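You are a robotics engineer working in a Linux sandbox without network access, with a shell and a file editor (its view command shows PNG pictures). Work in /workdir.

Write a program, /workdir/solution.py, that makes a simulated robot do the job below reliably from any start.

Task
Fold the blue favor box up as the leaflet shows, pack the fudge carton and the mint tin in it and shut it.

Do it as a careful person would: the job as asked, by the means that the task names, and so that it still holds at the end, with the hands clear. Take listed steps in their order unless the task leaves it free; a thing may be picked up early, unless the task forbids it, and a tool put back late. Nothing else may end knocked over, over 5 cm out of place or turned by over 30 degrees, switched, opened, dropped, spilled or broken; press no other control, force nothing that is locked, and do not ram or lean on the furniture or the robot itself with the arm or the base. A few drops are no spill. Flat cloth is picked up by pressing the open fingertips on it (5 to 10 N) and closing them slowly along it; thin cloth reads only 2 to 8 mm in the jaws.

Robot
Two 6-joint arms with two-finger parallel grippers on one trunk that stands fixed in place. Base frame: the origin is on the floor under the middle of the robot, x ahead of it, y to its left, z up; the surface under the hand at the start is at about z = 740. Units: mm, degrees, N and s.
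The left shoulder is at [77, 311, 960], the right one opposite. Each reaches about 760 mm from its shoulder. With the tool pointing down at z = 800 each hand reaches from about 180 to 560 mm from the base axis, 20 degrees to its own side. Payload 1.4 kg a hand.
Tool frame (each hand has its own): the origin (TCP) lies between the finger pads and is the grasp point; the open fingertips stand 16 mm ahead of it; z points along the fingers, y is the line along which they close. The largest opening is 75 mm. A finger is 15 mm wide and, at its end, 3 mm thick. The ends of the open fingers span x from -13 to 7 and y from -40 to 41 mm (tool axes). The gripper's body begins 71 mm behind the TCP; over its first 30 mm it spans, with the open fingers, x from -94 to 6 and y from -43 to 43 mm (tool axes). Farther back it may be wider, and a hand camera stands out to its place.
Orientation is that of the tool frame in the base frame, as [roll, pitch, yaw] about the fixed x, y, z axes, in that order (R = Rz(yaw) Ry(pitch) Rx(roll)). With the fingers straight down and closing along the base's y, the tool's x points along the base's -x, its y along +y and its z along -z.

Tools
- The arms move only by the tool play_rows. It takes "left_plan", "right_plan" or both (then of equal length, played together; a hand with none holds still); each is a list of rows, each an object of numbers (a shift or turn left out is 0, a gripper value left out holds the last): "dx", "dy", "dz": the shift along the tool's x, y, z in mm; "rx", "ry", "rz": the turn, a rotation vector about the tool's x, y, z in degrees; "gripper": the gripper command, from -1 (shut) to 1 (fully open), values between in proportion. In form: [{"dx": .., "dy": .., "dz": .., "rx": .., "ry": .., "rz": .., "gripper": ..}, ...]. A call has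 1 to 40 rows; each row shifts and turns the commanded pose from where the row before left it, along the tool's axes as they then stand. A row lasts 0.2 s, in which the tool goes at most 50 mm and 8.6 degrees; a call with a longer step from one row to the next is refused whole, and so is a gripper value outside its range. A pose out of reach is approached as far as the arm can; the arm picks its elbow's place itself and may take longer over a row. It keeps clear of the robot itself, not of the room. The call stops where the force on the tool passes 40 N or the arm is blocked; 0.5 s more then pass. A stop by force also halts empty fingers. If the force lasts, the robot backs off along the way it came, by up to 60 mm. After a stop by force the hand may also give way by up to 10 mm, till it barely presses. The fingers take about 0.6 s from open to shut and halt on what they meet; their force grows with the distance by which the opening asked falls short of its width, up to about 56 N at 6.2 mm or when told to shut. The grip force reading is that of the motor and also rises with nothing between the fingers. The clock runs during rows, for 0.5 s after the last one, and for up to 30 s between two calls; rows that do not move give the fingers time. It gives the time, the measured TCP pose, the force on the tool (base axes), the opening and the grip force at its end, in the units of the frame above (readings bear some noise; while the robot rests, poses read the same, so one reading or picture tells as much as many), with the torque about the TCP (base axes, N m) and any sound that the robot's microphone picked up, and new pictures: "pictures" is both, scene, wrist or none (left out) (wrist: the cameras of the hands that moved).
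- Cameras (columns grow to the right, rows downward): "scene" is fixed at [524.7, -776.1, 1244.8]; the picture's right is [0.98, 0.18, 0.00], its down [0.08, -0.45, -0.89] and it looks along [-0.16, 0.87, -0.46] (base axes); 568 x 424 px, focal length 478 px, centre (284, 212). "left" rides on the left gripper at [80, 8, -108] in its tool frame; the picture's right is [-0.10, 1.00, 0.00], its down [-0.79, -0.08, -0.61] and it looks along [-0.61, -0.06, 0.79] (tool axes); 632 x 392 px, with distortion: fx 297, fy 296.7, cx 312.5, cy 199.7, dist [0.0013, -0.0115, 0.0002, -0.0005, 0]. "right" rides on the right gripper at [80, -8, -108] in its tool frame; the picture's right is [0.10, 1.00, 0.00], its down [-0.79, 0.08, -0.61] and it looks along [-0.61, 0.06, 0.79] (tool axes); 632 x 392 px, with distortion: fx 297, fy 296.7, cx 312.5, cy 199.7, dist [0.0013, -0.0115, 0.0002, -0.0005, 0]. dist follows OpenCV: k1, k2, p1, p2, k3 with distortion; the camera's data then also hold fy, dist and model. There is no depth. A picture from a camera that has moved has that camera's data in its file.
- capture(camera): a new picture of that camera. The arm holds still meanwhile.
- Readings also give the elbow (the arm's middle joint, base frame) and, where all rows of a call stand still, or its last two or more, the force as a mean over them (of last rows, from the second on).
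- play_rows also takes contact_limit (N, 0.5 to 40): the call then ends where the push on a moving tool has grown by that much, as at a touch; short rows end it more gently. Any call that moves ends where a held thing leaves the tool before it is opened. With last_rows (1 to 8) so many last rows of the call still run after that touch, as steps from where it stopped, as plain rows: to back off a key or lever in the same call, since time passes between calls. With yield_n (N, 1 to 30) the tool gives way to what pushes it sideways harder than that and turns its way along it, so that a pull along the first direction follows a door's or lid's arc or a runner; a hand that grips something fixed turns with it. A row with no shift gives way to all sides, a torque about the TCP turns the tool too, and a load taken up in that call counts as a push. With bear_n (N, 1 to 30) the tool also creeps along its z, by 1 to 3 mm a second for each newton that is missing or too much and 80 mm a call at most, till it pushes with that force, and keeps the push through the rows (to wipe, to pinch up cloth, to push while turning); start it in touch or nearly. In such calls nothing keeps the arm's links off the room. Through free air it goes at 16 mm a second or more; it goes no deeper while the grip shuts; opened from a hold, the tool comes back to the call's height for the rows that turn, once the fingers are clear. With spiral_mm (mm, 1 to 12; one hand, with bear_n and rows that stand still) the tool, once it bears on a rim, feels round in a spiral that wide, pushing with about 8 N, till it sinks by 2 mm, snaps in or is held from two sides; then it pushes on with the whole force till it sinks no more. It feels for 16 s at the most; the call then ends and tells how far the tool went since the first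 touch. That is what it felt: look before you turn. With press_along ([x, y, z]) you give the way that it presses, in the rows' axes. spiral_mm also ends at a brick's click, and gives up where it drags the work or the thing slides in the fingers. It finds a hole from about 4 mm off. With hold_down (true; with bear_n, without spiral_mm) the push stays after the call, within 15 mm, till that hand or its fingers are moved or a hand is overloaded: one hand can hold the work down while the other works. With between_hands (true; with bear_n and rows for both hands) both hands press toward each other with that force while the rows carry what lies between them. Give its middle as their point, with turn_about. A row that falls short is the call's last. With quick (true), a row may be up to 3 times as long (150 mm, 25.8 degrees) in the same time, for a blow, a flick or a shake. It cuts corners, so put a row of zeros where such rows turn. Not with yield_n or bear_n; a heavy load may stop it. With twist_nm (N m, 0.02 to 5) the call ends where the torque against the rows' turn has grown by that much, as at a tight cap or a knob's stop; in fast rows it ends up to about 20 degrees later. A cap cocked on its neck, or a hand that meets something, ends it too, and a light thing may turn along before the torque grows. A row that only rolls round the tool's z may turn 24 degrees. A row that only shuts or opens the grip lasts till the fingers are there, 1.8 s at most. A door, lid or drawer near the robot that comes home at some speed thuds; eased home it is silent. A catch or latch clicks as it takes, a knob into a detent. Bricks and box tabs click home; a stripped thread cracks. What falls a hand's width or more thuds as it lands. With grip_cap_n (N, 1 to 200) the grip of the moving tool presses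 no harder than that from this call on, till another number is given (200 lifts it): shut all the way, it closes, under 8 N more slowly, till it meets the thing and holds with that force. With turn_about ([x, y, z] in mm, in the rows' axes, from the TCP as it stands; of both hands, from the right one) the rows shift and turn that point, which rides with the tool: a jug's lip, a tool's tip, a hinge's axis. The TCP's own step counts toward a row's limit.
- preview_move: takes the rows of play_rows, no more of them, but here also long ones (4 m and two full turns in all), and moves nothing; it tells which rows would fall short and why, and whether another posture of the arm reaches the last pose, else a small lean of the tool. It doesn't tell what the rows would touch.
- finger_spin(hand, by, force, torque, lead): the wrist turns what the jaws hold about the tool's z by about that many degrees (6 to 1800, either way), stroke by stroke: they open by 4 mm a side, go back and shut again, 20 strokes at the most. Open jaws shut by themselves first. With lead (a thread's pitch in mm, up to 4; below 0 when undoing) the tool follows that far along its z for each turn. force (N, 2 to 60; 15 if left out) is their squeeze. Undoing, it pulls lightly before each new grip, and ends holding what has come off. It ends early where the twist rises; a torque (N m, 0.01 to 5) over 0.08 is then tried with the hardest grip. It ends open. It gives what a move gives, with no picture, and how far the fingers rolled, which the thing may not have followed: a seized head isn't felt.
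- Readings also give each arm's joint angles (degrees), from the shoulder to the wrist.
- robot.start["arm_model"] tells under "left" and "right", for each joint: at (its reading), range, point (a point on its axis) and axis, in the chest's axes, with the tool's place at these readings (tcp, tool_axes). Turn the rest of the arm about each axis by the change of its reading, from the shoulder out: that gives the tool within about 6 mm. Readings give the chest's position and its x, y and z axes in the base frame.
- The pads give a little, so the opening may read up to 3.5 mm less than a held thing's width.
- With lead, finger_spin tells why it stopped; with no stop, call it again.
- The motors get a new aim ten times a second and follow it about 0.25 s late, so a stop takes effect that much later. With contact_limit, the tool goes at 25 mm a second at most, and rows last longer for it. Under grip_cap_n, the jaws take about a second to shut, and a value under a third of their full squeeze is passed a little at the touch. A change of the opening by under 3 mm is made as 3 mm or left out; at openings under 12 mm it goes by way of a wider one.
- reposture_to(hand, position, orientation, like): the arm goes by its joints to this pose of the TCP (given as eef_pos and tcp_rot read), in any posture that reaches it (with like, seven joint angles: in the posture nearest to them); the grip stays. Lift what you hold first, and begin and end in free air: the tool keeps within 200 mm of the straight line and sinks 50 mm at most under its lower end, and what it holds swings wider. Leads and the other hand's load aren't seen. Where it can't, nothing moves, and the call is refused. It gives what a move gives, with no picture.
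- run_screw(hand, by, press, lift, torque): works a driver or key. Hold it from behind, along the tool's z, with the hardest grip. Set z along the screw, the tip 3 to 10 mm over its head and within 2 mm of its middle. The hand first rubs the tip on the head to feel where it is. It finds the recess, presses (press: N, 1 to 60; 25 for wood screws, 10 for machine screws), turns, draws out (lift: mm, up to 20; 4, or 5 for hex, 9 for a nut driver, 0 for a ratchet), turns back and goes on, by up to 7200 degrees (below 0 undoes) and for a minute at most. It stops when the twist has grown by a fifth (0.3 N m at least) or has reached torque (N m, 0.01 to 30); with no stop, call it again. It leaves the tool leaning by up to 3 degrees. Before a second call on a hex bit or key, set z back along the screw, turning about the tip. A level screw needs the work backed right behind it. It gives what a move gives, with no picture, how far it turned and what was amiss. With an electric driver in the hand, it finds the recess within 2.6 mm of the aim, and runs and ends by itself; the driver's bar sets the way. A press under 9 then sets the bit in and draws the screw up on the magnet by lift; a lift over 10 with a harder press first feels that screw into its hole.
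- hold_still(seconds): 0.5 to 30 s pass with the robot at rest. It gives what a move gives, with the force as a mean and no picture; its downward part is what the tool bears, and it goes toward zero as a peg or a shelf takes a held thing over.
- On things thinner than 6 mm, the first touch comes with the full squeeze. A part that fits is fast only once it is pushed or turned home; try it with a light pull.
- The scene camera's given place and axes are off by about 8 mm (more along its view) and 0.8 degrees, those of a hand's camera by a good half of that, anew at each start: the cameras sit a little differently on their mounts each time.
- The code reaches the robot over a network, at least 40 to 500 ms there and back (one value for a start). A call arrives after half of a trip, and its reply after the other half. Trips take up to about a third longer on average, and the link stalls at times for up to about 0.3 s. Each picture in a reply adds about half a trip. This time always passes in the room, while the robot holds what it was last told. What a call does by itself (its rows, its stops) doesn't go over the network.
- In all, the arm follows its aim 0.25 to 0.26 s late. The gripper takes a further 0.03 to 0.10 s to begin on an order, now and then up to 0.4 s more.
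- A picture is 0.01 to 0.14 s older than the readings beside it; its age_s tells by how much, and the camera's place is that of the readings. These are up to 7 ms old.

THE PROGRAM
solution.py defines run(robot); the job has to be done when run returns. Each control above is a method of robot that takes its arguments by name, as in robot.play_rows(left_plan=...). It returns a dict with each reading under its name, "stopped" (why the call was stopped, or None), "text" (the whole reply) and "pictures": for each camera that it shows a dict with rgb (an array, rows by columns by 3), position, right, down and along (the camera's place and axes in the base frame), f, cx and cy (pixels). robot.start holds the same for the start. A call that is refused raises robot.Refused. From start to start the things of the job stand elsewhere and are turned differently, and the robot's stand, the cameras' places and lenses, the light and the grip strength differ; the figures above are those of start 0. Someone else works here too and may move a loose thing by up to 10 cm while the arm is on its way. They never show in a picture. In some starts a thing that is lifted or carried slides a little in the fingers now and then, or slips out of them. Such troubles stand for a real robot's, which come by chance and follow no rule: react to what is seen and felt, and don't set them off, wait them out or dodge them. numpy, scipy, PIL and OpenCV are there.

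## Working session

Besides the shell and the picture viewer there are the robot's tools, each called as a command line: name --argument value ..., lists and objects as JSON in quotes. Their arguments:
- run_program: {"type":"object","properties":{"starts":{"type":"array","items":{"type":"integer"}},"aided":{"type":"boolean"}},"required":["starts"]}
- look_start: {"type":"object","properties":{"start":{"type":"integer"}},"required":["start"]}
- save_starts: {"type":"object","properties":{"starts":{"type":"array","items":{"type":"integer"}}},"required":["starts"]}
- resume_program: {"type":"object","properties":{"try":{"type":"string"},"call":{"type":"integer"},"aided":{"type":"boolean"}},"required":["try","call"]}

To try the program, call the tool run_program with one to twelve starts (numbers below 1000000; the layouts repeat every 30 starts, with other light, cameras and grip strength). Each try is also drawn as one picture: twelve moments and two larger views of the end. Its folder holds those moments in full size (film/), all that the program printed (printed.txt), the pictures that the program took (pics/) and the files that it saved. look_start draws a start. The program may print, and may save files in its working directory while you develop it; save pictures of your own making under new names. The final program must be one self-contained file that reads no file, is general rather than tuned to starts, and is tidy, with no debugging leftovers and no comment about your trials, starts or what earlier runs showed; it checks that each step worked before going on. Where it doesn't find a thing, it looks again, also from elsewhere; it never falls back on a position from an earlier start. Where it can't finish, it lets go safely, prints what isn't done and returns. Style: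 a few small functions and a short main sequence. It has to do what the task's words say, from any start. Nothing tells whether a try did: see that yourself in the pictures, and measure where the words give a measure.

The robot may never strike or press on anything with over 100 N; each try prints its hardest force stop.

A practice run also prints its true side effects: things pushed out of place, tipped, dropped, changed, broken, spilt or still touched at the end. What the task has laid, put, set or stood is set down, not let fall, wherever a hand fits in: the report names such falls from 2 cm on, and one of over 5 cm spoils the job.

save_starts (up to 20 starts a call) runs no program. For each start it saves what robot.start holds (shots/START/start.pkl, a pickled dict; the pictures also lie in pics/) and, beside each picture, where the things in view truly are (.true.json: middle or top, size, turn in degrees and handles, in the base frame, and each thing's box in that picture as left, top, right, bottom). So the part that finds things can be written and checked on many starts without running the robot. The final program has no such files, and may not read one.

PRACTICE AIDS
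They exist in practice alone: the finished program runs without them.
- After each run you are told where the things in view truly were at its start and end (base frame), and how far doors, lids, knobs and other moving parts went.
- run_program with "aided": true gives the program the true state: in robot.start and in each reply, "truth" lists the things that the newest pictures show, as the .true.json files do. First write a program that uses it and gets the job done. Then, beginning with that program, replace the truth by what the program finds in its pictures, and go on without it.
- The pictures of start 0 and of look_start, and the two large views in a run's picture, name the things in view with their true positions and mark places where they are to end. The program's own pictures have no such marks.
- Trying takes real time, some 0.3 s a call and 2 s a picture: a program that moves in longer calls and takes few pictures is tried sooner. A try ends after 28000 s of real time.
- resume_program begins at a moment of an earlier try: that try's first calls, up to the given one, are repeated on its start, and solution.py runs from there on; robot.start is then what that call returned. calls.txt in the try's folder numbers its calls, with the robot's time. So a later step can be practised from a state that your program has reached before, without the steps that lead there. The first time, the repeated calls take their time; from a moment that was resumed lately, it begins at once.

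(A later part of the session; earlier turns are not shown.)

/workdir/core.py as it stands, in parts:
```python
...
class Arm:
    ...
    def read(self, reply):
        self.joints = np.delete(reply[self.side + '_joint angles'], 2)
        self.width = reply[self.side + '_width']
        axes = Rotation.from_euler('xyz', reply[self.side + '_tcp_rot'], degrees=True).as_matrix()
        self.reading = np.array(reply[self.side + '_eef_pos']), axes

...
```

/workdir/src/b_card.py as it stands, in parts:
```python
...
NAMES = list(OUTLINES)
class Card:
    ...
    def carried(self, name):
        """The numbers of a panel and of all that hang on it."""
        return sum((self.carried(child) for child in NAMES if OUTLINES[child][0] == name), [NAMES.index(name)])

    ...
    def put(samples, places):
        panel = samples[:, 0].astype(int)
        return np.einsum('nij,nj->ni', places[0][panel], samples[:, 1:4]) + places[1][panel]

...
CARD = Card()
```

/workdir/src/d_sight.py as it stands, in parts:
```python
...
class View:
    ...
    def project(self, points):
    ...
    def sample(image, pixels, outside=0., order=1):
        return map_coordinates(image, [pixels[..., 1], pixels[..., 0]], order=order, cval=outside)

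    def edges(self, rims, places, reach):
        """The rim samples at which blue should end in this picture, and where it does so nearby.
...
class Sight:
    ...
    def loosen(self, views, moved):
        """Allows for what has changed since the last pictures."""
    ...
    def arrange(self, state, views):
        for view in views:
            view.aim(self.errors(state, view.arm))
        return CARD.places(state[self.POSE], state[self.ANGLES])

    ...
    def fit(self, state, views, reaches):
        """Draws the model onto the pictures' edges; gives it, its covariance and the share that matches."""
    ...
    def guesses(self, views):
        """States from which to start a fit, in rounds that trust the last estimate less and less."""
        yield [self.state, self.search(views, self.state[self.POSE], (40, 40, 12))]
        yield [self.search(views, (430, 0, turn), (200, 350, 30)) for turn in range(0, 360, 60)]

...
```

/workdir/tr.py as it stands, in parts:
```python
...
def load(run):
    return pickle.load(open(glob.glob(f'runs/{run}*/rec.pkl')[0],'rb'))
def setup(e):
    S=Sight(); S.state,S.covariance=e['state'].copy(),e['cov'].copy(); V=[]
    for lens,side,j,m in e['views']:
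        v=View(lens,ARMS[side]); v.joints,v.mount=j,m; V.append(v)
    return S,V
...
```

```bash
cd /workdir && cat src/g_fold.py src/h_shut.py src/i_main.py dev.py build.sh lg.sh
```

```text
# ---------------------------------------------------------------- folding

def polar(angle, radius):
    """A point of a panel that stands at an angle on the frame's hinge."""
    return radius * np.array([0, -cos(angle), sin(angle)])


def normal(angle):
    return np.array([0, sin(angle), cos(angle)])


def lean(angle):
    return rot(Z, 7) @ rot(X, angle) @ rot(Y, 3)


def hold(rig, frame, x, y):
    """The holder pins the card to the table with its shut fingers, leaning away from the worker."""
    holder, away = frame.holder, rot(X, -35)
    rig.hover({holder: [frame([x, y, 110], away, opening=0), frame([x, y, 65], away)],
               frame.worker: [frame([0, -110, 120], lean(12), opening=75)]})
    rig.move({holder: [frame([x, y, 20], away)]}, rest=0)
    rig.move({holder: [frame([x, y, 4], away), frame([x, y, 4], away, -14 * Z)]}, speed=8)


def meet(rig, frame, width, push):
    """Slides the outer fingertip along the table up to a panel's edge; gives the table's height as felt."""
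    worker, upright = frame.worker, lean(9)
    worker.use(frame.mirror * [-2, -37.5, 16])
    rig.hover({worker: [frame([0, -width - 15, 45], upright, opening=75), frame([0, -width - 15, 30], upright)]})
    rig.move({worker: [frame([0, -width - 15, 20], upright), frame([0, -width - 15, 0], upright, -3 * Z)]}, speed=10)
    table = frame.where(worker)[2]
    forces = [0, .6 * push, -2], [0, push, -3], [0, push, -3], [0, push, -6]
    rig.move({worker: [frame([0, 2 - width, table], upright, force) for force in forces]}, speed=5)
    return table


def lift(rig, frame, width, drop, top, stance):
    """Follows a panel's edge, which sticks to the pad, up its arc; drop is the edge's height over the fingertip.

    For each angle, stance gives the finger's lean and the forces along and across the panel."""
    worker, aim = frame.worker, frame.where(frame.worker)
    for _ in range(20):
        point = frame.where(worker) * [0, 1, 1]
        angle = heading([-point[1], point[2] + drop])
        if angle > top - 3:
            return angle
        if np.linalg.norm(point + drop * Z) < .6 * width:
            break
        ahead = min(top, angle + 700 / width)
        lag = np.clip((aim - point) @ normal(angle), -10, 25)
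        aim = point + polar(ahead, width) - polar(angle, width) + lag * normal(ahead)
        tilt, along, across = stance(ahead)
        rig.move({worker: [frame(aim, lean(tilt), across * normal(ahead) - polar(ahead, along))]}, speed=6, rest=0)
    raise Failed('the panel slipped off the finger')


def nip(rig, frame, width, top, stance):
    """Lifts a flat panel by the friction of a pad on its edge, far enough for it to stay off the table."""
    worker = frame.worker
    lift(rig, frame, width, -meet(rig, frame, width, 8), top, stance)
    rig.wait(2)
    away = Way(worker.goal.point + frame.place()[1] @ polar(top, 4), worker.goal.axes)
    rig.move({worker: [away, frame([0, -width - 20, 35], lean(9))]}, speed=10, rest=0)


def reach_under(rig, frame, width, rest, top, push, force):
    """Raises a panel that stands at the angle rest to the angle top; gives the table's height as felt."""
    table = meet(rig, frame, width * cos(rest), 6)
    lift(rig, frame, width, width * sin(rest) - table, top, lambda angle: (4, np.interp(angle, [25, 70], [push, 0]), force))
    return table


def overbend(rig, frame, width, table, top, moment):
    """Bends a steep panel over to the angle top, holds it there and eases off."""
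    worker, hinge, more = frame.worker, (table + 3) * Z, 0

    def at(angle):
        reach = width - np.interp(angle, [110, 150], [18, 11])
        return frame(hinge + polar(angle, reach), lean(np.interp(angle, [60, 150], [4, 28])),
                     normal(angle) * moment / reach - more * Z, 44)
    worker.use(frame.mirror * [-2, -22, 16])
    rig.move({worker: [at(angle) for angle in np.linspace(82, top - 8, 7)]}, speed=6, rest=0)
    for _ in range(7):
        rig.move({worker: [at(top)]}, rest=3)
        _, y, z = frame.where(worker) - hinge
        short = top - heading([-y, z]) % 360
        if short < 1.5:
            break
        more += min(4, .3 * short)
    rig.wait(8)
    back = [frame(polar(angle, width - 10), lean(20)) for angle in np.linspace(top, 55, 5)]
    rig.move({worker: back + [frame([0, -width, 90], lean(20))]}, speed=10)


def crease(rig, name, hinge, inward, width, pin, top, moment):
    """Folds up a panel that lies on the table; one that fell just short before is bent farther."""
    frame, rest = Frame(rig, hinge, inward), rig.sight[name]
    if rest > .45 * top:
        rig.extra[name] += max(3, top - (rest + 3) / .6)
    hold(rig, frame, *pin)
    if rest < 8:
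        nip(rig, frame, width, 36, lambda angle: (9 - .35 * angle, 8, moment / width))
        rest = rig.sight[name] = 11
    table = reach_under(rig, frame, width, rest, 72, 6, moment / width)
    overbend(rig, frame, width, table, top + rig.extra[name], moment)
    rig.withdraw([frame.holder])
    rig.sight[name] = .6 * top


def fold_side(rig, side):
    crease(rig, f'{side} side', (0, -86.5 * SIDES[side]), (0, SIDES[side]), 51.3, (0, 100), 152, 130)
    rig.sight[f'{side} front ear'] = rig.sight[f'{side} back ear'] = -12  # the base bends them back a little


def fold_wing(rig, side):
    crease(rig, f'{side} lid wing', (-185.5, -82 * SIDES[side]), (0, SIDES[side]), 44.5, (0, 92), 155, 90)


def fold_flap(rig):
    crease(rig, 'lid flap', (-225.6, 0), (1, 0), 44.4, (-20, 70), 90, 120)


def fold_ear(rig, side, end):
    """Grips an ear of a raised side and turns it in."""
    frame, name, start = Frame(rig, (0, 0), (-1, 0)), f'{side} {end} ear', rig.sight[f'{side} {end} ear']
    worker, far, back = frame.worker, SIDES[side] * frame.mirror[1] * -1, 1 if end == 'back' else -1

    def along(angle):
        return np.array([-far * sin(angle), back * cos(angle), 0])

    def at(angle, up=0, opening=None):
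        point = [87.5 * far, 58 * back, 35 + up] + (43 + 3 * far) * along(angle)
        return frame(point, rot(Z, wrap(heading(along(75)), 180) + far * back * (max(angle, 25) - 75)), ZERO, opening)
    hold(rig, frame, 0, 200 if end == 'back' else 90)
    rig.hover({worker: [at(start, 70, 64), at(start, 35)]})
    rig.move({worker: [at(start)]}, speed=10, fix=1)
    rig.move({worker: [at(max(start, 25), 0, 0)]}, speed=4, rest=3)
    rig.move({worker: [at(angle) for angle in between(max(start, 25), 150, 10)]}, speed=8)
    rig.wait(8)
    rig.move({worker: [at(angle) for angle in between(150, 90, 4)]}, speed=8)
    rig.grip(worker, 30)
    rig.withdraw(rig.arms)
    rig.sight[name] = 88


def on_inner_wall(front, top, reach):
    """A point so far beyond the front wall's upper edge, for these angles of that wall and of what follows it."""
    return 1.5 * Z + polar(front, 51.25) + polar(front + top, reach)


def lift_front(rig):
    """Lifts the front wall, with the wall top and the inner wall, far enough to stay off the table."""
    frame, width = Frame(rig, (61.5, 0), (-1, 0)), 106.5
    hold(rig, frame, 0, 82)
    if on_inner_wall(rig.sight['front wall'], rig.sight['wall top'], 55)[2] < 10:
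        nip(rig, frame, width, 30, lambda angle: (9 - .8 * angle, 9, 1.5))
        rig.sight['wall top'] = 15
    reach_under(rig, frame, width, 7, 75, 3, 1.5)
    rig.move({frame.worker: [frame(polar(50, width), lean(10)), frame([0, -125, 100], lean(20))]}, speed=12, rest=0)
    rig.withdraw([frame.holder])
    rig.sight['front wall'], rig.sight['wall top'] = 30, 25


def roll_front(rig):
    """Stands the front wall up, rolls the inner wall over the ears and presses its tabs home."""
    frame, top = Frame(rig, (61.5, 0), (-1, 0)), 52.75 * Z
    worker, rig.clicks, start = frame.worker, 0, (rig.sight['front wall'], rig.sight['wall top'] + rig.sight['inner wall'])

    def finger(point, tilt, opening, force=ZERO):
        return frame(point - rot(X, tilt) @ Y * opening / 2, rot(X, tilt), force, opening)

    def behind(front, rest, push, out=1.5):
        angle = front + rest
        point = on_inner_wall(front, rest, 38) - (out + max(0, 24 - .3 * angle)) * normal(angle)
        return finger(point, np.interp(angle, [90, 180], [25, 5]), 56, push * normal((front + angle) / 2))
    hold(rig, frame, 0, 82)
    rig.hover({worker: [finger(np.array([0, -125, 110]), 25, 56), behind(*start, 0, 15)]})
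    for angles in *np.linspace(start, (50, 70), 5), (70, 72), (88, 72):
        rig.move({worker: [behind(*angles, 2)]}, speed=6, rest=0)
    rig.move({worker: [finger(top + polar(a, 40) - 1.5 * normal(a), 45 - a / 4.5, 56, 4 * normal(a))
                       for a in (170, 180)]}, speed=6)
    for a in (15, 30, 45):
        point = top + 6.85 * Y + polar(180 + a, 36) - 1.5 * normal(180 + a)
        opening = point[1] + 1.5 + max(0, 10 - a / 3)
        rig.move({worker: [finger(point, max(0, 5 - a / 6), opening, [0, .8, -5 * cos(a)])]}, speed=4, rest=2)
    rig.move({worker: [finger(np.array([0, 22, 24]), 0, 23, [0, .8, -1])]}, speed=2, rest=2)
    rig.move({worker: [finger(np.array([0, 3.5, 25]), 0, 0, [0, .8, 1])]}, speed=3, rest=4)
    rig.grip(worker, 0, grip_cap_n=10)
    for force in (10, 16, 22, 26):
        if rig.clicks < 2 or force == 22:
            rig.move({worker: [frame([0, 3.5, 20], force=-force * Z)]}, speed=3, rest=3)
    rig.move({worker: [frame([0, 3.5, 18])]})
    rig.grip(worker, 40, grip_cap_n=200)
    rig.withdraw(rig.arms, 120)
    rig.sight['front wall'], rig.sight['wall top'], rig.sight['inner wall'] = 90, 84, 96


def on_lid(back, lid, reach, out):
    """A point so far along the lid and so far outside it, for these angles of the back wall and the lid."""
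    return 1.5 * Z + polar(back, 51) + polar(back + lid, reach) - out * normal(back + lid)


def on_flap(back, lid, flap, reach, out=0):
    return on_lid(back, lid, 113.1, 0) + polar(back + lid + flap, reach) - out * normal(back + lid + flap)


def raise_back(rig):
    """Draws the back wall up by the lid's flap, so that wall and lid stay off the table."""
    frame = Frame(rig, (-61.5, 0), (1, 0))
    worker, keys = frame.worker, [(0, 0, 72), (30, 5, 62), (55, 6, 52), (75, 6, 40), (40, 2, 60)]

    def at(angles, reach=17, opening=None):
        turn = rot(X, 90 - sum(angles)) @ rot(Y, -28)
        return frame(on_flap(*angles, reach), turn, normal(angles[0]) * min(1, angles[0] / 60), opening)
    hold(rig, frame, 0, 55)
    rig.hover({worker: [at(keys[0], 110, 60), at(keys[0], 70)]})
    rig.move({worker: [at(keys[0])]}, speed=10, fix=1)
    rig.grip(worker, 0)
    for start, end in zip(keys, keys[1:]):
        if end == keys[-1]:
            rig.wait(6)
        rig.move({worker: [at(angles) for angles in between(start, end, 5)]}, speed=12)
    rig.move({worker: [at(keys[-1], 17, 0), at(keys[-1], 20, 75), at(keys[-1], 55)]}, speed=2)
    rig.travel({worker: [frame([0, -130, 200], rot(X, 20) @ rot(Y, -30))]})
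    rig.withdraw([frame.holder])
    rig.sight['back wall'] = 33


# ---------------------------------------------------------------- packing and shutting

def pack(rig, name):
    """Sets a thing into its half of the box; true once it is seen there."""
    place, frame = locate(rig, name), Frame(rig, (0, 0), (1, 0))
    origin, axes = frame.place()
    if (np.abs((place[:2] - origin[:2]) @ axes[:2, :2]) < [75, 45]).all():
        return True
    arm = pick(rig, name, place)
    spot = frame([36 if name == 'fudge carton' else -34, -3, 7], rot(Z, -90 * arm.sign))
    beside = Way(spot.point + [0, 150 * arm.sign, 18], spot.axes)
    path = [lifted(beside, 50), lifted(spot, 68), spot]
    set_down(rig, arm, name, [lifted(arm.goal, 18 if arm is rig.left else 68)] + path)


def push_lid(frame, back, lid, reach=80, out=3):
    """The worker's shut fingertips push on the outside of the lid."""
    angle = back + lid
    force = normal(angle) * (out < 5) * np.interp(angle, [50, 105], [1, 160 / reach])
    return frame(on_lid(back, lid, reach, out) - 20 * X, rot(X, np.interp(angle, [36, 110], [70, 45])) @ rot(Y, -15), force)


def lower_lid(rig, frame):
    """Pushes the back wall upright and the lid over, while the holder keeps the box down by its front rim."""
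    worker, holder, level = frame.worker, frame.holder, rot(X, -68)
    start = rig.sight['back wall'], rig.sight['lid']
    rig.hover({holder: [frame([0, 170, 110], level, opening=0), frame([0, 104, 75], level)]})
    under = push_lid(frame, *start, out=22)
    rig.hover({worker: [frame([0, -230, 200], rot(X, 40) @ rot(Y, -15), opening=0),
                        Way(under.point - 100 * frame.place()[1][:, 1], under.axes)]})
    rig.move({holder: [frame([0, 104, 62], level)], worker: [push_lid(frame, *start, out=22)]}, speed=12, fix=1)
    rig.move({holder: [frame([0, 104, 56], level, force) for force in ([0, 0, -6], [0, -5, -14])]}, speed=5)
    keys = start, (70, start[1] + 4), (88, start[1] + 10), (90, max(35, start[1] + 10)), (90, 55)
    for start, end in zip(keys, keys[1:]):
        rig.move({worker: [push_lid(frame, *angles) for angles in between(start, end, 3)]}, speed=8)
    rig.move({worker: [push_lid(frame, 90, 55)]}, fix=1)
    rig.move({holder: [frame([0, 104, 56], level, -5 * Z), frame([0, 106, 64], level), frame([0, 165, 70], level)]}, speed=8)
    rig.move({holder: [frame([0, 165, 115], level)], worker: [push_lid(frame, 90, 62)]}, speed=6)
    rig.move({worker: [push_lid(frame, 90, 60, 52)]}, speed=5, fix=2)


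def tuck_flap(rig, frame):
    """One finger keeps the lid down, the other bends the flap in behind the front wall; the back is backed up."""
    backer, tucker = frame.worker, frame.holder

    def fingers(front, tilt, opening, force):
        return frame(front - rot(X, -tilt) @ Y * opening / 2, rot(X, -tilt) @ rot(Y, -5), force, opening)

    def flap(lid, angle, push=0, up=0):
        front = on_flap(90, lid, angle, 27, 1.5)
        below = (front - on_lid(90, lid, 0, 1.5)) @ normal(90 + lid)
        return fingers(front + up * Z, np.degrees(np.arcsin(below / 48)) + lid - 90, 46, push * normal(90 + lid + angle) - Z)

    def press(lid, tilt, opening, push):
        return fingers(on_lid(90, lid, 70, 1.5) + rot(X, -tilt) @ Y * (opening + 2), tilt, opening, -push * Z)

    def behind(y, push=0, z=44):
        return frame([0, y, z], rot(X, 38) @ rot(Y, -12), [0, push, -.3 * push])
    rig.move({tucker: [frame([0, 165, 150], rot(X, -30)), flap(61, 60, 0, 22)]}, speed=15, fix=1)
    rig.move({tucker: [flap(61, 66, 1)]}, speed=4)
    rig.move({backer: [push_lid(frame, 90, 61, 40, 18), behind(-22, 0, 85), behind(-22)]}, speed=12, rest=0)
    rig.move({backer: [behind(-3)]}, speed=5, fix=1)
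    for lid, angle, push in ((61, 80, 2.3), (61, 95, 3.8), (62, 107, 4.5), (68, 107, 4.5), (73, 105, 4.3)):
        rig.move({tucker: [flap(lid, angle, push)], backer: [behind(-3, push + 1)]}, speed=4)
    rig.move({tucker: [press(74, 17, 58, 1), press(75, 14, 75, 2)], backer: [behind(-3, 3), behind(-3, 2)]}, speed=3)
    for lid, push in ((82, 3), (88, 2.5)):
        rig.move({tucker: [press(lid, 14, 75, push)]}, speed=5)
    rig.wait(8)
    rig.move({backer: [behind(-30), behind(-60, 0, 120)]}, speed=15)
    rig.withdraw([tucker])


def shut(rig):
    frame = Frame(rig, (-61.5, 0), (1, 0))
    lower_lid(rig, frame)
    tuck_flap(rig, frame)
    rig.sight['back wall'], rig.sight['lid'], rig.sight['lid flap'] = 89, 90, 88


# ---------------------------------------------------------------- the job

# Stations: the x, y and heading of the box that give both hands room for a step.
LENGTHWISE, CROSSWISE, FOR_THE_LID = np.array([[470, 0, 0], [345, 80, 90], [340, 25, 100.]])


def attempt(rig, what, step, tries=4):
    """Repeats a step until it finds its aim met; after trouble the hands back off and look again."""
    for _ in range(tries):
        try:
            if step():
                return
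        except (Failed, rig.robot.Refused) as trouble:
            print(f'Trouble while trying to {what}: {trouble}')
            rig.recover()
    raise Failed(f'could not {what}')


def fold(rig, station, least, action, *arguments):
    """Works on the card until the pictures show its hinges at these least angles."""
    def step():
        rig.survey(least)
        if all(rig.sight[name] >= angle for name, angle in least.items()):
            return True
        bring(rig, station)
        action(rig, *arguments)
    attempt(rig, 'fold the ' + ' and the '.join(least), step, 5)


def run(robot):
    rig = Rig(robot)
    try:
        attempt(rig, 'find the blank', lambda: calibrate(rig) or True)
        for name in LABELS:
            attempt(rig, f'set the {name} aside', lambda: set_aside(rig, name), 6)
        for side in SIDES:
            fold(rig, LENGTHWISE, {f'{side} side': 82}, fold_side, side)
        for side in SIDES:
            fold(rig, CROSSWISE, {f'{side} front ear': 80}, fold_ear, side, 'front')
        fold(rig, CROSSWISE, {'front wall': 10, 'wall top': 5}, lift_front)
        fold(rig, CROSSWISE, {'front wall': 84, 'wall top': 70, 'inner wall': 80}, roll_front)
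        for side in SIDES:
            fold(rig, CROSSWISE, {f'{side} back ear': 78}, fold_ear, side, 'back')
        for side in SIDES:
            fold(rig, LENGTHWISE, {f'{side} lid wing': 87}, fold_wing, side)
        fold(rig, FOR_THE_LID, {'lid flap': 42}, fold_flap)
        fold(rig, FOR_THE_LID, {'back wall': 24}, raise_back)
        for name in LABELS:
            attempt(rig, f'pack the {name}', lambda: pack(rig, name), 6)
        fold(rig, FOR_THE_LID, {'back wall': 80, 'lid': 82}, shut)
        print('The box is folded, packed and shut.')
    except Failed as trouble:
        print(f'The job is not finished: {trouble}.')


# ======== dev hooks
import pickle, base64, sys, time, traceback
np.set_printoptions(precision=0, suppress=True, linewidth=200)
def log(*a): open('log.txt','a').write(' '.join(map(str,a))+'\n')
TRUTH={}; CALLS=[0]; REC=[]; NOW=[0]; PICS=[0]; STEP=[0]; VERB=0; STOP=None; RESUME=None; KEEP=0; TRIES=9
def short(n): return ''.join(w[0] for w in n.split()) if ' ' in n else n
def caller():
    fr=sys._getframe(2)
    while fr.f_code.co_name in('move','travel','hover','grip','withdraw','play','learn','wait','survey','_move','<listcomp>'): fr=fr.f_back
    return fr
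_take=Rig.take
def take(self,reply):
    CALLS[0]+=1; NOW[0]=reply['time']; PICS[0]+=bool(reply.get('pictures'))
    TRUTH.update({t['name'].replace('blue favor box','').strip() or 'box':t for t in reply.get('truth',[])})
    for k in reply['text'].splitlines():
        if 'heard' in k or 'out of reach' in k: log('   !',k[:150])
    if reply['stopped']: log('   ! stop',reply['stopped'][:200])
    return _take(self,reply)
Rig.take=take
def truepose():
    b=TRUTH.get('box'); return b and np.array([*b['centre'][:2],b['yaw']-90])
_learn=Rig.learn
def learn(self,views,moved,folded=()):
    if KEEP: REC.append(dict(views=[(v.lens,v.arm.side,v.joints,v.mount) for v in views],moved=moved,folded=list(folded),state=self.sight.state.copy(),cov=self.sight.covariance.copy(),truth=dict(TRUTH),call=CALLS[0]))
    t0=time.process_time(); ok=_learn(self,views,moved,folded); s=self.sight; t=truepose(); txt=''
    if t is not None:
        d=s.state[:3]-t; d[2]=wrap(d[2]); txt=f'err {d} '
        txt+=' '.join(f'{short(n)}={s[n]:.0f}/{TRUTH[n]["now"]:.0f}' for n in NAMES if n in TRUTH and 'now' in TRUTH[n] and (n in folded or abs(s[n]-TRUTH[n]['now'])>4))
    else: txt=' '.join(f'{short(n)}={s[n]:.0f}' for n in folded)
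    if VERB or not ok or folded or s.match<.62: log(f'  #{CALLS[0]} {caller().f_code.co_name}',"".join(v.arm.side[0] for v in views),'ok' if ok else 'FAIL',f'{s.match:.2f}',s.state[:3],txt,f'{time.process_time()-t0:.0f}s')
    return ok
Rig.learn=learn
_mv=Rig.move
def _move(self,paths,*a,**k):
    _mv(self,paths,*a,**k)
    if VERB>1:
        fr=caller(); f=fr.f_locals.get('frame'); name=fr.f_code.co_name
        if VERB>2 or name in WATCH:
            log(f'    {CALLS[0]} {name}:{fr.f_lineno-fr.f_code.co_firstlineno}',*[f'{a.side[0]}{f.where(a) if f else a.pose()[0]} d{(a.pose()[0]-a.goal.point)@(f.place()[1] if f else np.eye(3))} w{a.width:.0f}' for a in paths],
                *[f'{short(n)}={TRUTH[n]["now"]:.0f}' for n in SHOW if n in TRUTH and changed(n)])
Rig.move=_move
WATCH=(); SHOW=NAMES[1:]; LAST={}
def changed(n):
    v=TRUTH[n].get('now',0)
    if abs(v-LAST.get(n,0))<1.5: return False
    LAST[n]=v; return True
_attempt=attempt
class Done(BaseException): pass
def attempt(rig,what,step,tries=4):
    STEP[0]+=1
    if RESUME and STEP[0]<RESUME[0]: return
    pickle.dump((STEP[0],CALLS[0],[a.__dict__ for a in rig.arms],rig.sight.state,rig.sight.covariance,TRUTH),open(f'mark_{STEP[0]}.pkl','wb'))
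    if STOP and STEP[0]>STOP: raise Done
    log(f'== {STEP[0]} {what} call {CALLS[0]} t {NOW[0]:.0f}')
    _attempt(rig,what,step,min(tries,TRIES))
_recover=Rig.recover
def recover(self):
    e=sys.exc_info(); log(f'  TROUBLE #{CALLS[0]}',e[1],[f'{t.name}:{t.lineno}' for t in traceback.extract_tb(e[2])[1:-1]]); _recover(self)
Rig.recover=recover
_init=Rig.__init__
def init(self,robot):
    if not RESUME: return _init(self,robot)
    self.robot,self.sight,self.clicks,self.extra=robot,Sight(),0,Counter()
    self.left,self.right=self.arms=[Arm.__new__(Arm),Arm.__new__(Arm)]
    for a,d in zip(self.arms,RESUME[2]): a.__dict__=d
    CALLS[0]=RESUME[1]; self.sight.state,self.sight.covariance=RESUME[3:5]; TRUTH.update(RESUME[5])
Rig.__init__=init
Way.__reduce__=lambda s:(tuple,(tuple(s),))
_run=run
def run(robot):
    if RESUME:
        for d in RESUME[2]: d['goal']=Way(*d['goal'])
    try: _run(robot)
    except Done: pass
    finally:
        log('END call',CALLS[0],'t',NOW[0],'pics',PICS[0])
        if KEEP: pickle.dump(REC,open('rec.pkl','wb'))
#!/bin/bash
# build.sh 'python settings' [run step]
cd /workdir; cat src/*.py dev.py > solution.py; echo "$1" >> solution.py
if [ -n "$2" ]; then f=$(ls runs/$2*/mark_$3.pkl); echo "RESUME=pickle.loads(base64.b64decode('$(base64 -w0 $f)'))" >> solution.py; python3 -c "import pickle;print('resume',  '$(dirname $f)', pickle.load(open('$f','rb'))[1])"; fi
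python3 -c "exec(open('solution.py').read())"
#!/bin/bash
# lg.sh [n last runs] [exclude regex]
for d in $(ls -d /workdir/runs/*|tail -${1:-1}); do echo $d; cat $d/log.txt | sed -E 's/\.( +|\])/\1/g; s/\[ +/[/g; s/  +/ /g; s/-0\b/0/g' | grep -vE "${2:-zzzz}"; grep -A22 Traceback $d/printed.txt; done; true
```

```bash
cd /workdir && cat tr.py && ls runs | tail -8 && ./lg.sh 2
```

```text
import pickle,json,glob,time,sys,re,types
exec(''.join(open(f).read() for f in sorted(glob.glob('src/[a-d]*.py'))))
np.set_printoptions(precision=1,suppress=True,linewidth=200)
ST=pickle.load(open('shots/0/start.pkl','rb')); ARMS={s:Arm(ST,s) for s in SIDES}
def load(run):
    return pickle.load(open(glob.glob(f'runs/{run}*/rec.pkl')[0],'rb'))
def setup(e):
    S=Sight(); S.state,S.covariance=e['state'].copy(),e['cov'].copy(); V=[]
    for lens,side,j,m in e['views']:
        v=View(lens,ARMS[side]); v.joints,v.mount=j,m; V.append(v)
    return S,V
def truestate(S,e):
    x=S.state.copy()
    for i,n in enumerate(NAMES):
        if n in e['truth'] and 'now' in e['truth'][n]: x[3+i]=e['truth'][n]['now']
    return x
def draw(S,state,v,reach=4,sc=1.1):
    pl=S.arrange(state,[v]); r,p,o,off=v.edges(CARD.rims,pl,reach)
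    im=cv2.resize(v.lens['rgb'][...,::-1].copy(),None,fx=sc,fy=sc,interpolation=cv2.INTER_CUBIC)
    for q,f in zip(p,off): cv2.circle(im,tuple(((q+.5)*sc).astype(int)),2,(0,0,255) if np.isnan(f) else (0,255,0) if abs(f)<1.5 else (0,255,255),-1)
    return im
def show(run,calls):
    rows=[]
    for e in load(run):
        if e['call'] in calls:
            S,V=setup(e); S.state=truestate(S,e); S.observe(V,e['moved']); x=truestate(S,e); rows+=[draw(S,x,v) for v in V]
    rows+=[rows[0]*0]*(len(rows)%2); cv2.imwrite('v/a.png',np.vstack([np.hstack(rows[k:k+2]) for k in range(0,len(rows),2)]))
if __name__=='__main__': show(sys.argv[1],eval(sys.argv[2]))
068_start13
069_start22
070_start22
071_start22
072_start22
073_start22
074_start22
075_start22
/workdir/runs/074_start22
== 8 fold the front wall and the wall top call 186 t 0
 #188 step lr ok 0.80 [345 85 91] err [-8 3 0] fw=1/0 wt=-1/0 1s
 #190 hold rl ok 0.82 [345 85 90] err [-8 3 -1] 1s
 193 meet:4 l[2 -120 31] d[2 1 1] w75 ls=88 lfe=89 lbe=-13 rs=90 rfe=89 rbe=-34
 #194 meet l ok 0.64 [344 85 90] err [-9 2 -1] 0s
 195 meet:5 l[-1 -122 -1] d[-1 0 -1] w75
 196 meet:8 l[4 -103 -2] d[4 2 -1] w75
 197 lift:16 l[5 -102 10] d[5 0 0] w75 fw=4 wt=3 iw=2
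 198 lift:16 l[5 -99 22] d[5 1 0] w75 fw=6 wt=8 iw=7
 199 lift:16 l[5 -93 34] d[5 2 0] w75 fw=8 wt=13 iw=12
 200 lift:16 l[5 -80 44] d[5 8 0] w75 fw=2 wt=39 iw=15
 202 nip:6 l[1 -131 35] d[1 -5 0] w75 wt=19 iw=2
 203 meet:4 l[2 -120 32] d[2 0 2] w75
 #204 meet l ok 0.59 [344 84 90] err [-9 2 -1] 0s
 205 meet:5 l[-1 -121 -1] d[-1 0 -1] w75
 206 meet:8 l[1 -100 -2] d[1 4 0] w75 fw=0
 207 lift:16 l[2 -92 14] d[2 6 3] w75 wt=33 iw=9
 208 lift:16 l[2 -84 22] d[2 6 1] w75 wt=42 iw=12
 209 lift:16 l[2 -73 29] d[2 6 -1] w75 wt=52 iw=14
 210 lift:16 l[2 -58 36] d[2 11 -2] w75 fw=6 wt=65
 211 lift:16 l[2 -49 40] d[2 4 0] w75 fw=10 wt=71
 212 lift:16 l[2 -41 44] d[2 1 -3] w75 fw=15 wt=79
 213 lift:16 l[2 -31 50] d[2 -1 -1] w75 fw=26 wt=82
 214 lift:16 l[2 -22 56] d[2 -3 1] w75 fw=36 iw=11
 215 lift_front:8 l[2 -126 99] d[2 -1 -1] w75 fw=14 wt=44 iw=4
 216 lift_front:9 r[1 107 111] d[0 -3 1] w0
 #218 step lr ok 0.83 [344 84 90] err [-9 2 0] fw=19/14 wt=27/44 2s
== 9 fold the front wall and the wall top and the inner wall call 218 t 517
 #220 step lr ok 0.82 [344 84 90] err [-9 2 0] fw=19/14 wt=28/44 iw=-2/4 2s
 #222 hold rl ok 0.69 [344 84 90] err [-9 2 0] fw=19/14 wt=31/44 iw=-2/4 1s
 225 roll_front:13 l[-2 -121 16] d[-2 -1 -1] w56
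 #226 roll_front l ok 0.64 [343 84 90] err [-10 2 0] fw=21/14 wt=35/44 iw=-2/4 0s
 227 roll_front:15 l[-2 -5 82] d[-2 5 1] w56
 228 roll_front:16 l[-2 9 45] d[-2 -4 -7] w56
 229 roll_front:20 l[-2 18 37] d[-2 0 -7] w49
 230 roll_front:20 l[-1 21 30] d[-1 2 -6] w40
 231 roll_front:20 l[1 18 22] d[1 2 -6] w34
 232 roll_front:21 l[2 14 21] d[2 4 -3] w24
 233 roll_front:22 l[4 8 25] d[4 5 0] w0
 235 roll_front:26 l[-6 -2 7] d[-6 -5 -13] w0 ls=92 lfe=87 lbe=-15
 236 roll_front:26 l[-8 -3 5] d[-8 -6 -15] w0
 237 roll_front:26 l[-12 -5 1] d[-12 -8 -19] w0 fw=10
 238 roll_front:26 l[-13 -5 0] d[-13 -9 -20] w0
 239 roll_front:27 l[-13 -4 3] d[-13 -8 -15] w0
 241 roll_front:29 l[0 2 119] d[0 -2 -1] w40 r[1 110 120] d[0 -1 0] w0 ls=88 lfe=89
 #243 step lr ok 0.76 [343 85 91] err [-10 2 1] fw=96/10 wt=129/43 iw=-27/3 2s
 #245 hold rl FAIL 0.51 [343 85 91] err [-10 2 1] fw=96/10 wt=129/43 iw=-27/3 3s
 TROUBLE #245 the box is not where it was ['step:1149', 'roll_front:993', 'hold:836']
END call 251 t 596.8 pics 10
/workdir/runs/075_start22
== 8 fold the front wall and the wall top call 186 t 0
 #188 step lr ok 0.80 [345 84 90] err [-8 2 -1] fw=1/0 wt=-3/0 3s
 #190 hold rl ok 0.82 [344 85 90] err [-9 3 -1] 1s
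 #194 meet l ok 0.66 [344 86 91] err [-9 3 0] 0s
 197 lift:16 l[5 -101 10] d[5 1 0] w75 fw=4 wt=3 iw=2 ls=88 lfe=89 lbe=-13 rs=90 rfe=89 rbe=-34
 198 lift:16 l[6 -99 22] d[6 1 -1] w75 fw=6 wt=8 iw=7
 199 lift:16 l[5 -94 33] d[5 1 -1] w75 fw=8 wt=13 iw=12
 200 lift:16 l[5 -80 45] d[5 8 1] w75 fw=3 wt=37 iw=15
 #204 meet l ok 0.58 [343 84 90] err [-10 2 -1] 0s
 207 lift:16 l[3 -97 12] d[3 1 2] w75 fw=1 wt=30 iw=4
 208 lift:16 l[2 -92 22] d[2 2 1] w75 fw=5 wt=33
 209 lift:16 l[3 -86 31] d[3 2 -1] w75 fw=9 wt=36 iw=7
 210 lift:16 l[3 -78 41] d[3 2 -1] w75 fw=13 wt=40 iw=9
 211 lift:16 l[3 -69 48] d[3 1 -2] w75 fw=18 wt=44
 212 lift:16 l[2 -59 56] d[2 1 -1] w75 fw=25 wt=45 iw=10
 213 lift:16 l[3 -49 63] d[3 0 -1] w75 fw=32
 214 lift:16 l[3 -40 69] d[3 -2 1] w75 fw=41 wt=43
 215 lift:16 l[3 -27 77] d[3 0 3] w75 fw=53 wt=39 iw=7
 216 lift_front:8 l[2 -127 99] d[2 -2 -1] w75 fw=22 wt=23 iw=1
 217 lift_front:9 r[2 107 111] d[1 -2 1] w0
 #219 step lr ok 0.77 [343 84 90] err [-10 1 -1] fw=24/22 wt=20/23 2s
== 9 fold the front wall and the wall top and the inner wall call 219 t 520
 #221 step lr ok 0.67 [343 84 90] err [-10 1 -1] fw=-5/22 wt=67/23 iw=23/1 4s
 #223 hold rl ok 0.69 [344 85 90] err [-9 2 -1] fw=-7/22 wt=55/23 iw=12/1 3s
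 ! stop stopped in row 6 (left hand): the force on the tool passed its limit at 40 N (the readings are from after the stop); the commanded pose is now the measured one
 TROUBLE #226 stopped in row 6 (left hand): the force on the tool passed its limit at 40 N (the readings are from after the stop); the commanded pose is now the measured one ['step:1159', 'roll_front:1003', 'hover:588', 'travel:564', '_move:1223', 'move:559']
 #234 step lr ok 0.73 [343 82 90] err [-9 2 -1] fw=12/10 wt=10/24 iw=11/0 4s
 #236 hold rl ok 0.82 [343 82 90] err [-9 2 -1] wt=11/24 iw=12/0 1s
 ! stop stopped in row 6 (left hand): the force on the tool passed its limit at 40 N (the readings are from after the stop); the commanded pose is now the measured one
 TROUBLE #239 stopped in row 6 (left hand): the force on the tool passed its limit at 40 N (the readings are from after the stop); the commanded pose is now the measured one ['step:1159', 'roll_front:1003', 'hover:588', 'travel:564', '_move:1223', 'move:559']
END call 245 t 585.5 pics 9
```

```bash
cd /workdir && cat > ts.py <<'EOF'
exec(open('tr.py').read().split("if __name__")[0])
import itertools
def score(S,state,views,names,angles,reach):
    indices=[3+NAMES.index(n) for n in names]; state=state.copy()
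    faces, rims = (samples[np.isin(samples[:, 0], CARD.carried(names[0]))] for samples in (CARD.faces, CARD.rims))
    state[indices]=angles
    places=S.arrange(state,views); out=[]
    for view in views:
        off=view.edges(rims, places, reach)[3]
        out.append((len(off),np.sum(np.nan_to_num(np.exp(-2 * (off / reach) ** 2)) - .3),np.minimum(view.sample(view.cover, view.project(CARD.put(faces, places))), 0).sum()))
    return np.array(out)
for e in load('075'):
    if e['call'] in (219,221,234):
        S,V=setup(e); S.loosen(V,e['moved'])
        state=max((S.fit(g,V,(24,14,8,4)) for g in next(S.guesses(V))),key=lambda f:f[2])[0]
        names=['front wall','wall top','inner wall']
        print(e['call'],state[:3],state[4:7])
        for a in ([22,23,1],[24,20,0],[-5,67,23],[12,10,11],[22,12,12],[0,0,0]):
            print(a,*[score(S,state,V,names,a,r).ravel() for r in (9,3)])
EOF
python3 ts.py
```

```text
219 [343.3  84.1  90.2] [23.5 20.8  0.2]
[22, 23, 1] [42.  23.  -9.  15.  10.3  0. ] [42.  20.5 -9.  15.   9.   0. ]
[24, 20, 0] [42.  23.1 -9.  15.  10.4  0. ] [42.  20.8 -9.  15.  10.   0. ]
[-5, 67, 23] [96.  22.3 -6.7 21.   1.9 -1. ] [96.  17.2 -6.7 21.   0.3 -1. ]
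[12, 10, 11] [ 33.   -9.2 -23.5  17.    1.4  -1. ] [ 33.   -9.8 -23.5  17.   -3.9  -1. ]
[22, 12, 12] [43.  22.2 -9.  15.  10.2  0. ] [43.  16.3 -9.  15.   8.1  0. ]
[0, 0, 0] [ 54.  -16.2 -30.   18.   -4.   -1. ] [ 54.  -16.2 -30.   18.   -5.4  -1. ]
221 [343.3  84.2  90.4] [23.8 20.   0.2]
[22, 23, 1] [42.  22.9 -9.  15.  10.3  0. ] [42.  19.6 -9.  15.   9.   0. ]
[24, 20, 0] [42.  23.  -9.2 15.  10.4  0. ] [42.  20.5 -9.2 15.  10.1  0. ]
[-5, 67, 23] [96.  23.1 -5.4 21.   1.9 -1. ] [96.  17.9 -5.4 21.   0.4 -1. ]
[12, 10, 11] [ 33.   -9.1 -23.   16.    1.6  -0.5] [ 33.   -9.8 -23.   16.   -3.6  -0.5]
[22, 12, 12] [43.  22.4 -9.  15.  10.2  0. ] [43.  17.7 -9.  15.   8.4  0. ]
[0, 0, 0] [ 54.  -16.2 -30.   18.   -4.   -1.2] [ 54.  -16.2 -30.   18.   -5.4  -1.2]
234 [342.1  82.3  90.5] [-6.6 45.4  2.2]
[22, 23, 1] [ 42.   -8.7  -1.   22.   -1.3 -10. ] [ 42.  -10.8  -1.   22.   -6.3 -10. ]
[24, 20, 0] [ 42.   -8.7  -1.   22.   -1.8 -10. ] [ 42.  -10.7  -1.   22.   -6.4 -10. ]
[-5, 67, 23] [ 96.  -21.7  -1.   29.    0.9  -8. ] [ 96.  -24.   -1.   29.   -2.2  -8. ]
[12, 10, 11] [33.  18.9 -8.1 23.   5.9 -7.1] [33.  17.2 -8.1 23.   4.9 -7.1]
[22, 12, 12] [ 43.   -9.5  -1.   22.   -1.  -10. ] [ 43.  -11.8  -1.   22.   -6.1 -10. ]
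[0, 0, 0] [ 54.  -14.7 -17.   27.   -3.2  -8.3] [ 54.  -15.9 -17.   27.   -7.1  -8.3]
```

```bash
cd /workdir && cat > tm.py <<'EOF'
exec(open('tr.py').read().split("if __name__")[0])
rows=[]
for e in load('075'):
    if e['call'] in (221,223):
        S,V=setup(e); S.arrange(S.state,V)
        for v in V:
            im=v.lens['rgb'][...,::-1].copy()
            im[v.hidden>0]=im[v.hidden>0]*.6+np.array([0,90,0])
            rows.append(im)
cv2.imwrite('v/a.png',np.vstack([np.hstack(rows[k:k+2]) for k in range(0,len(rows),2)]))
EOF
python3 tm.py
```

```text
(no output)
```

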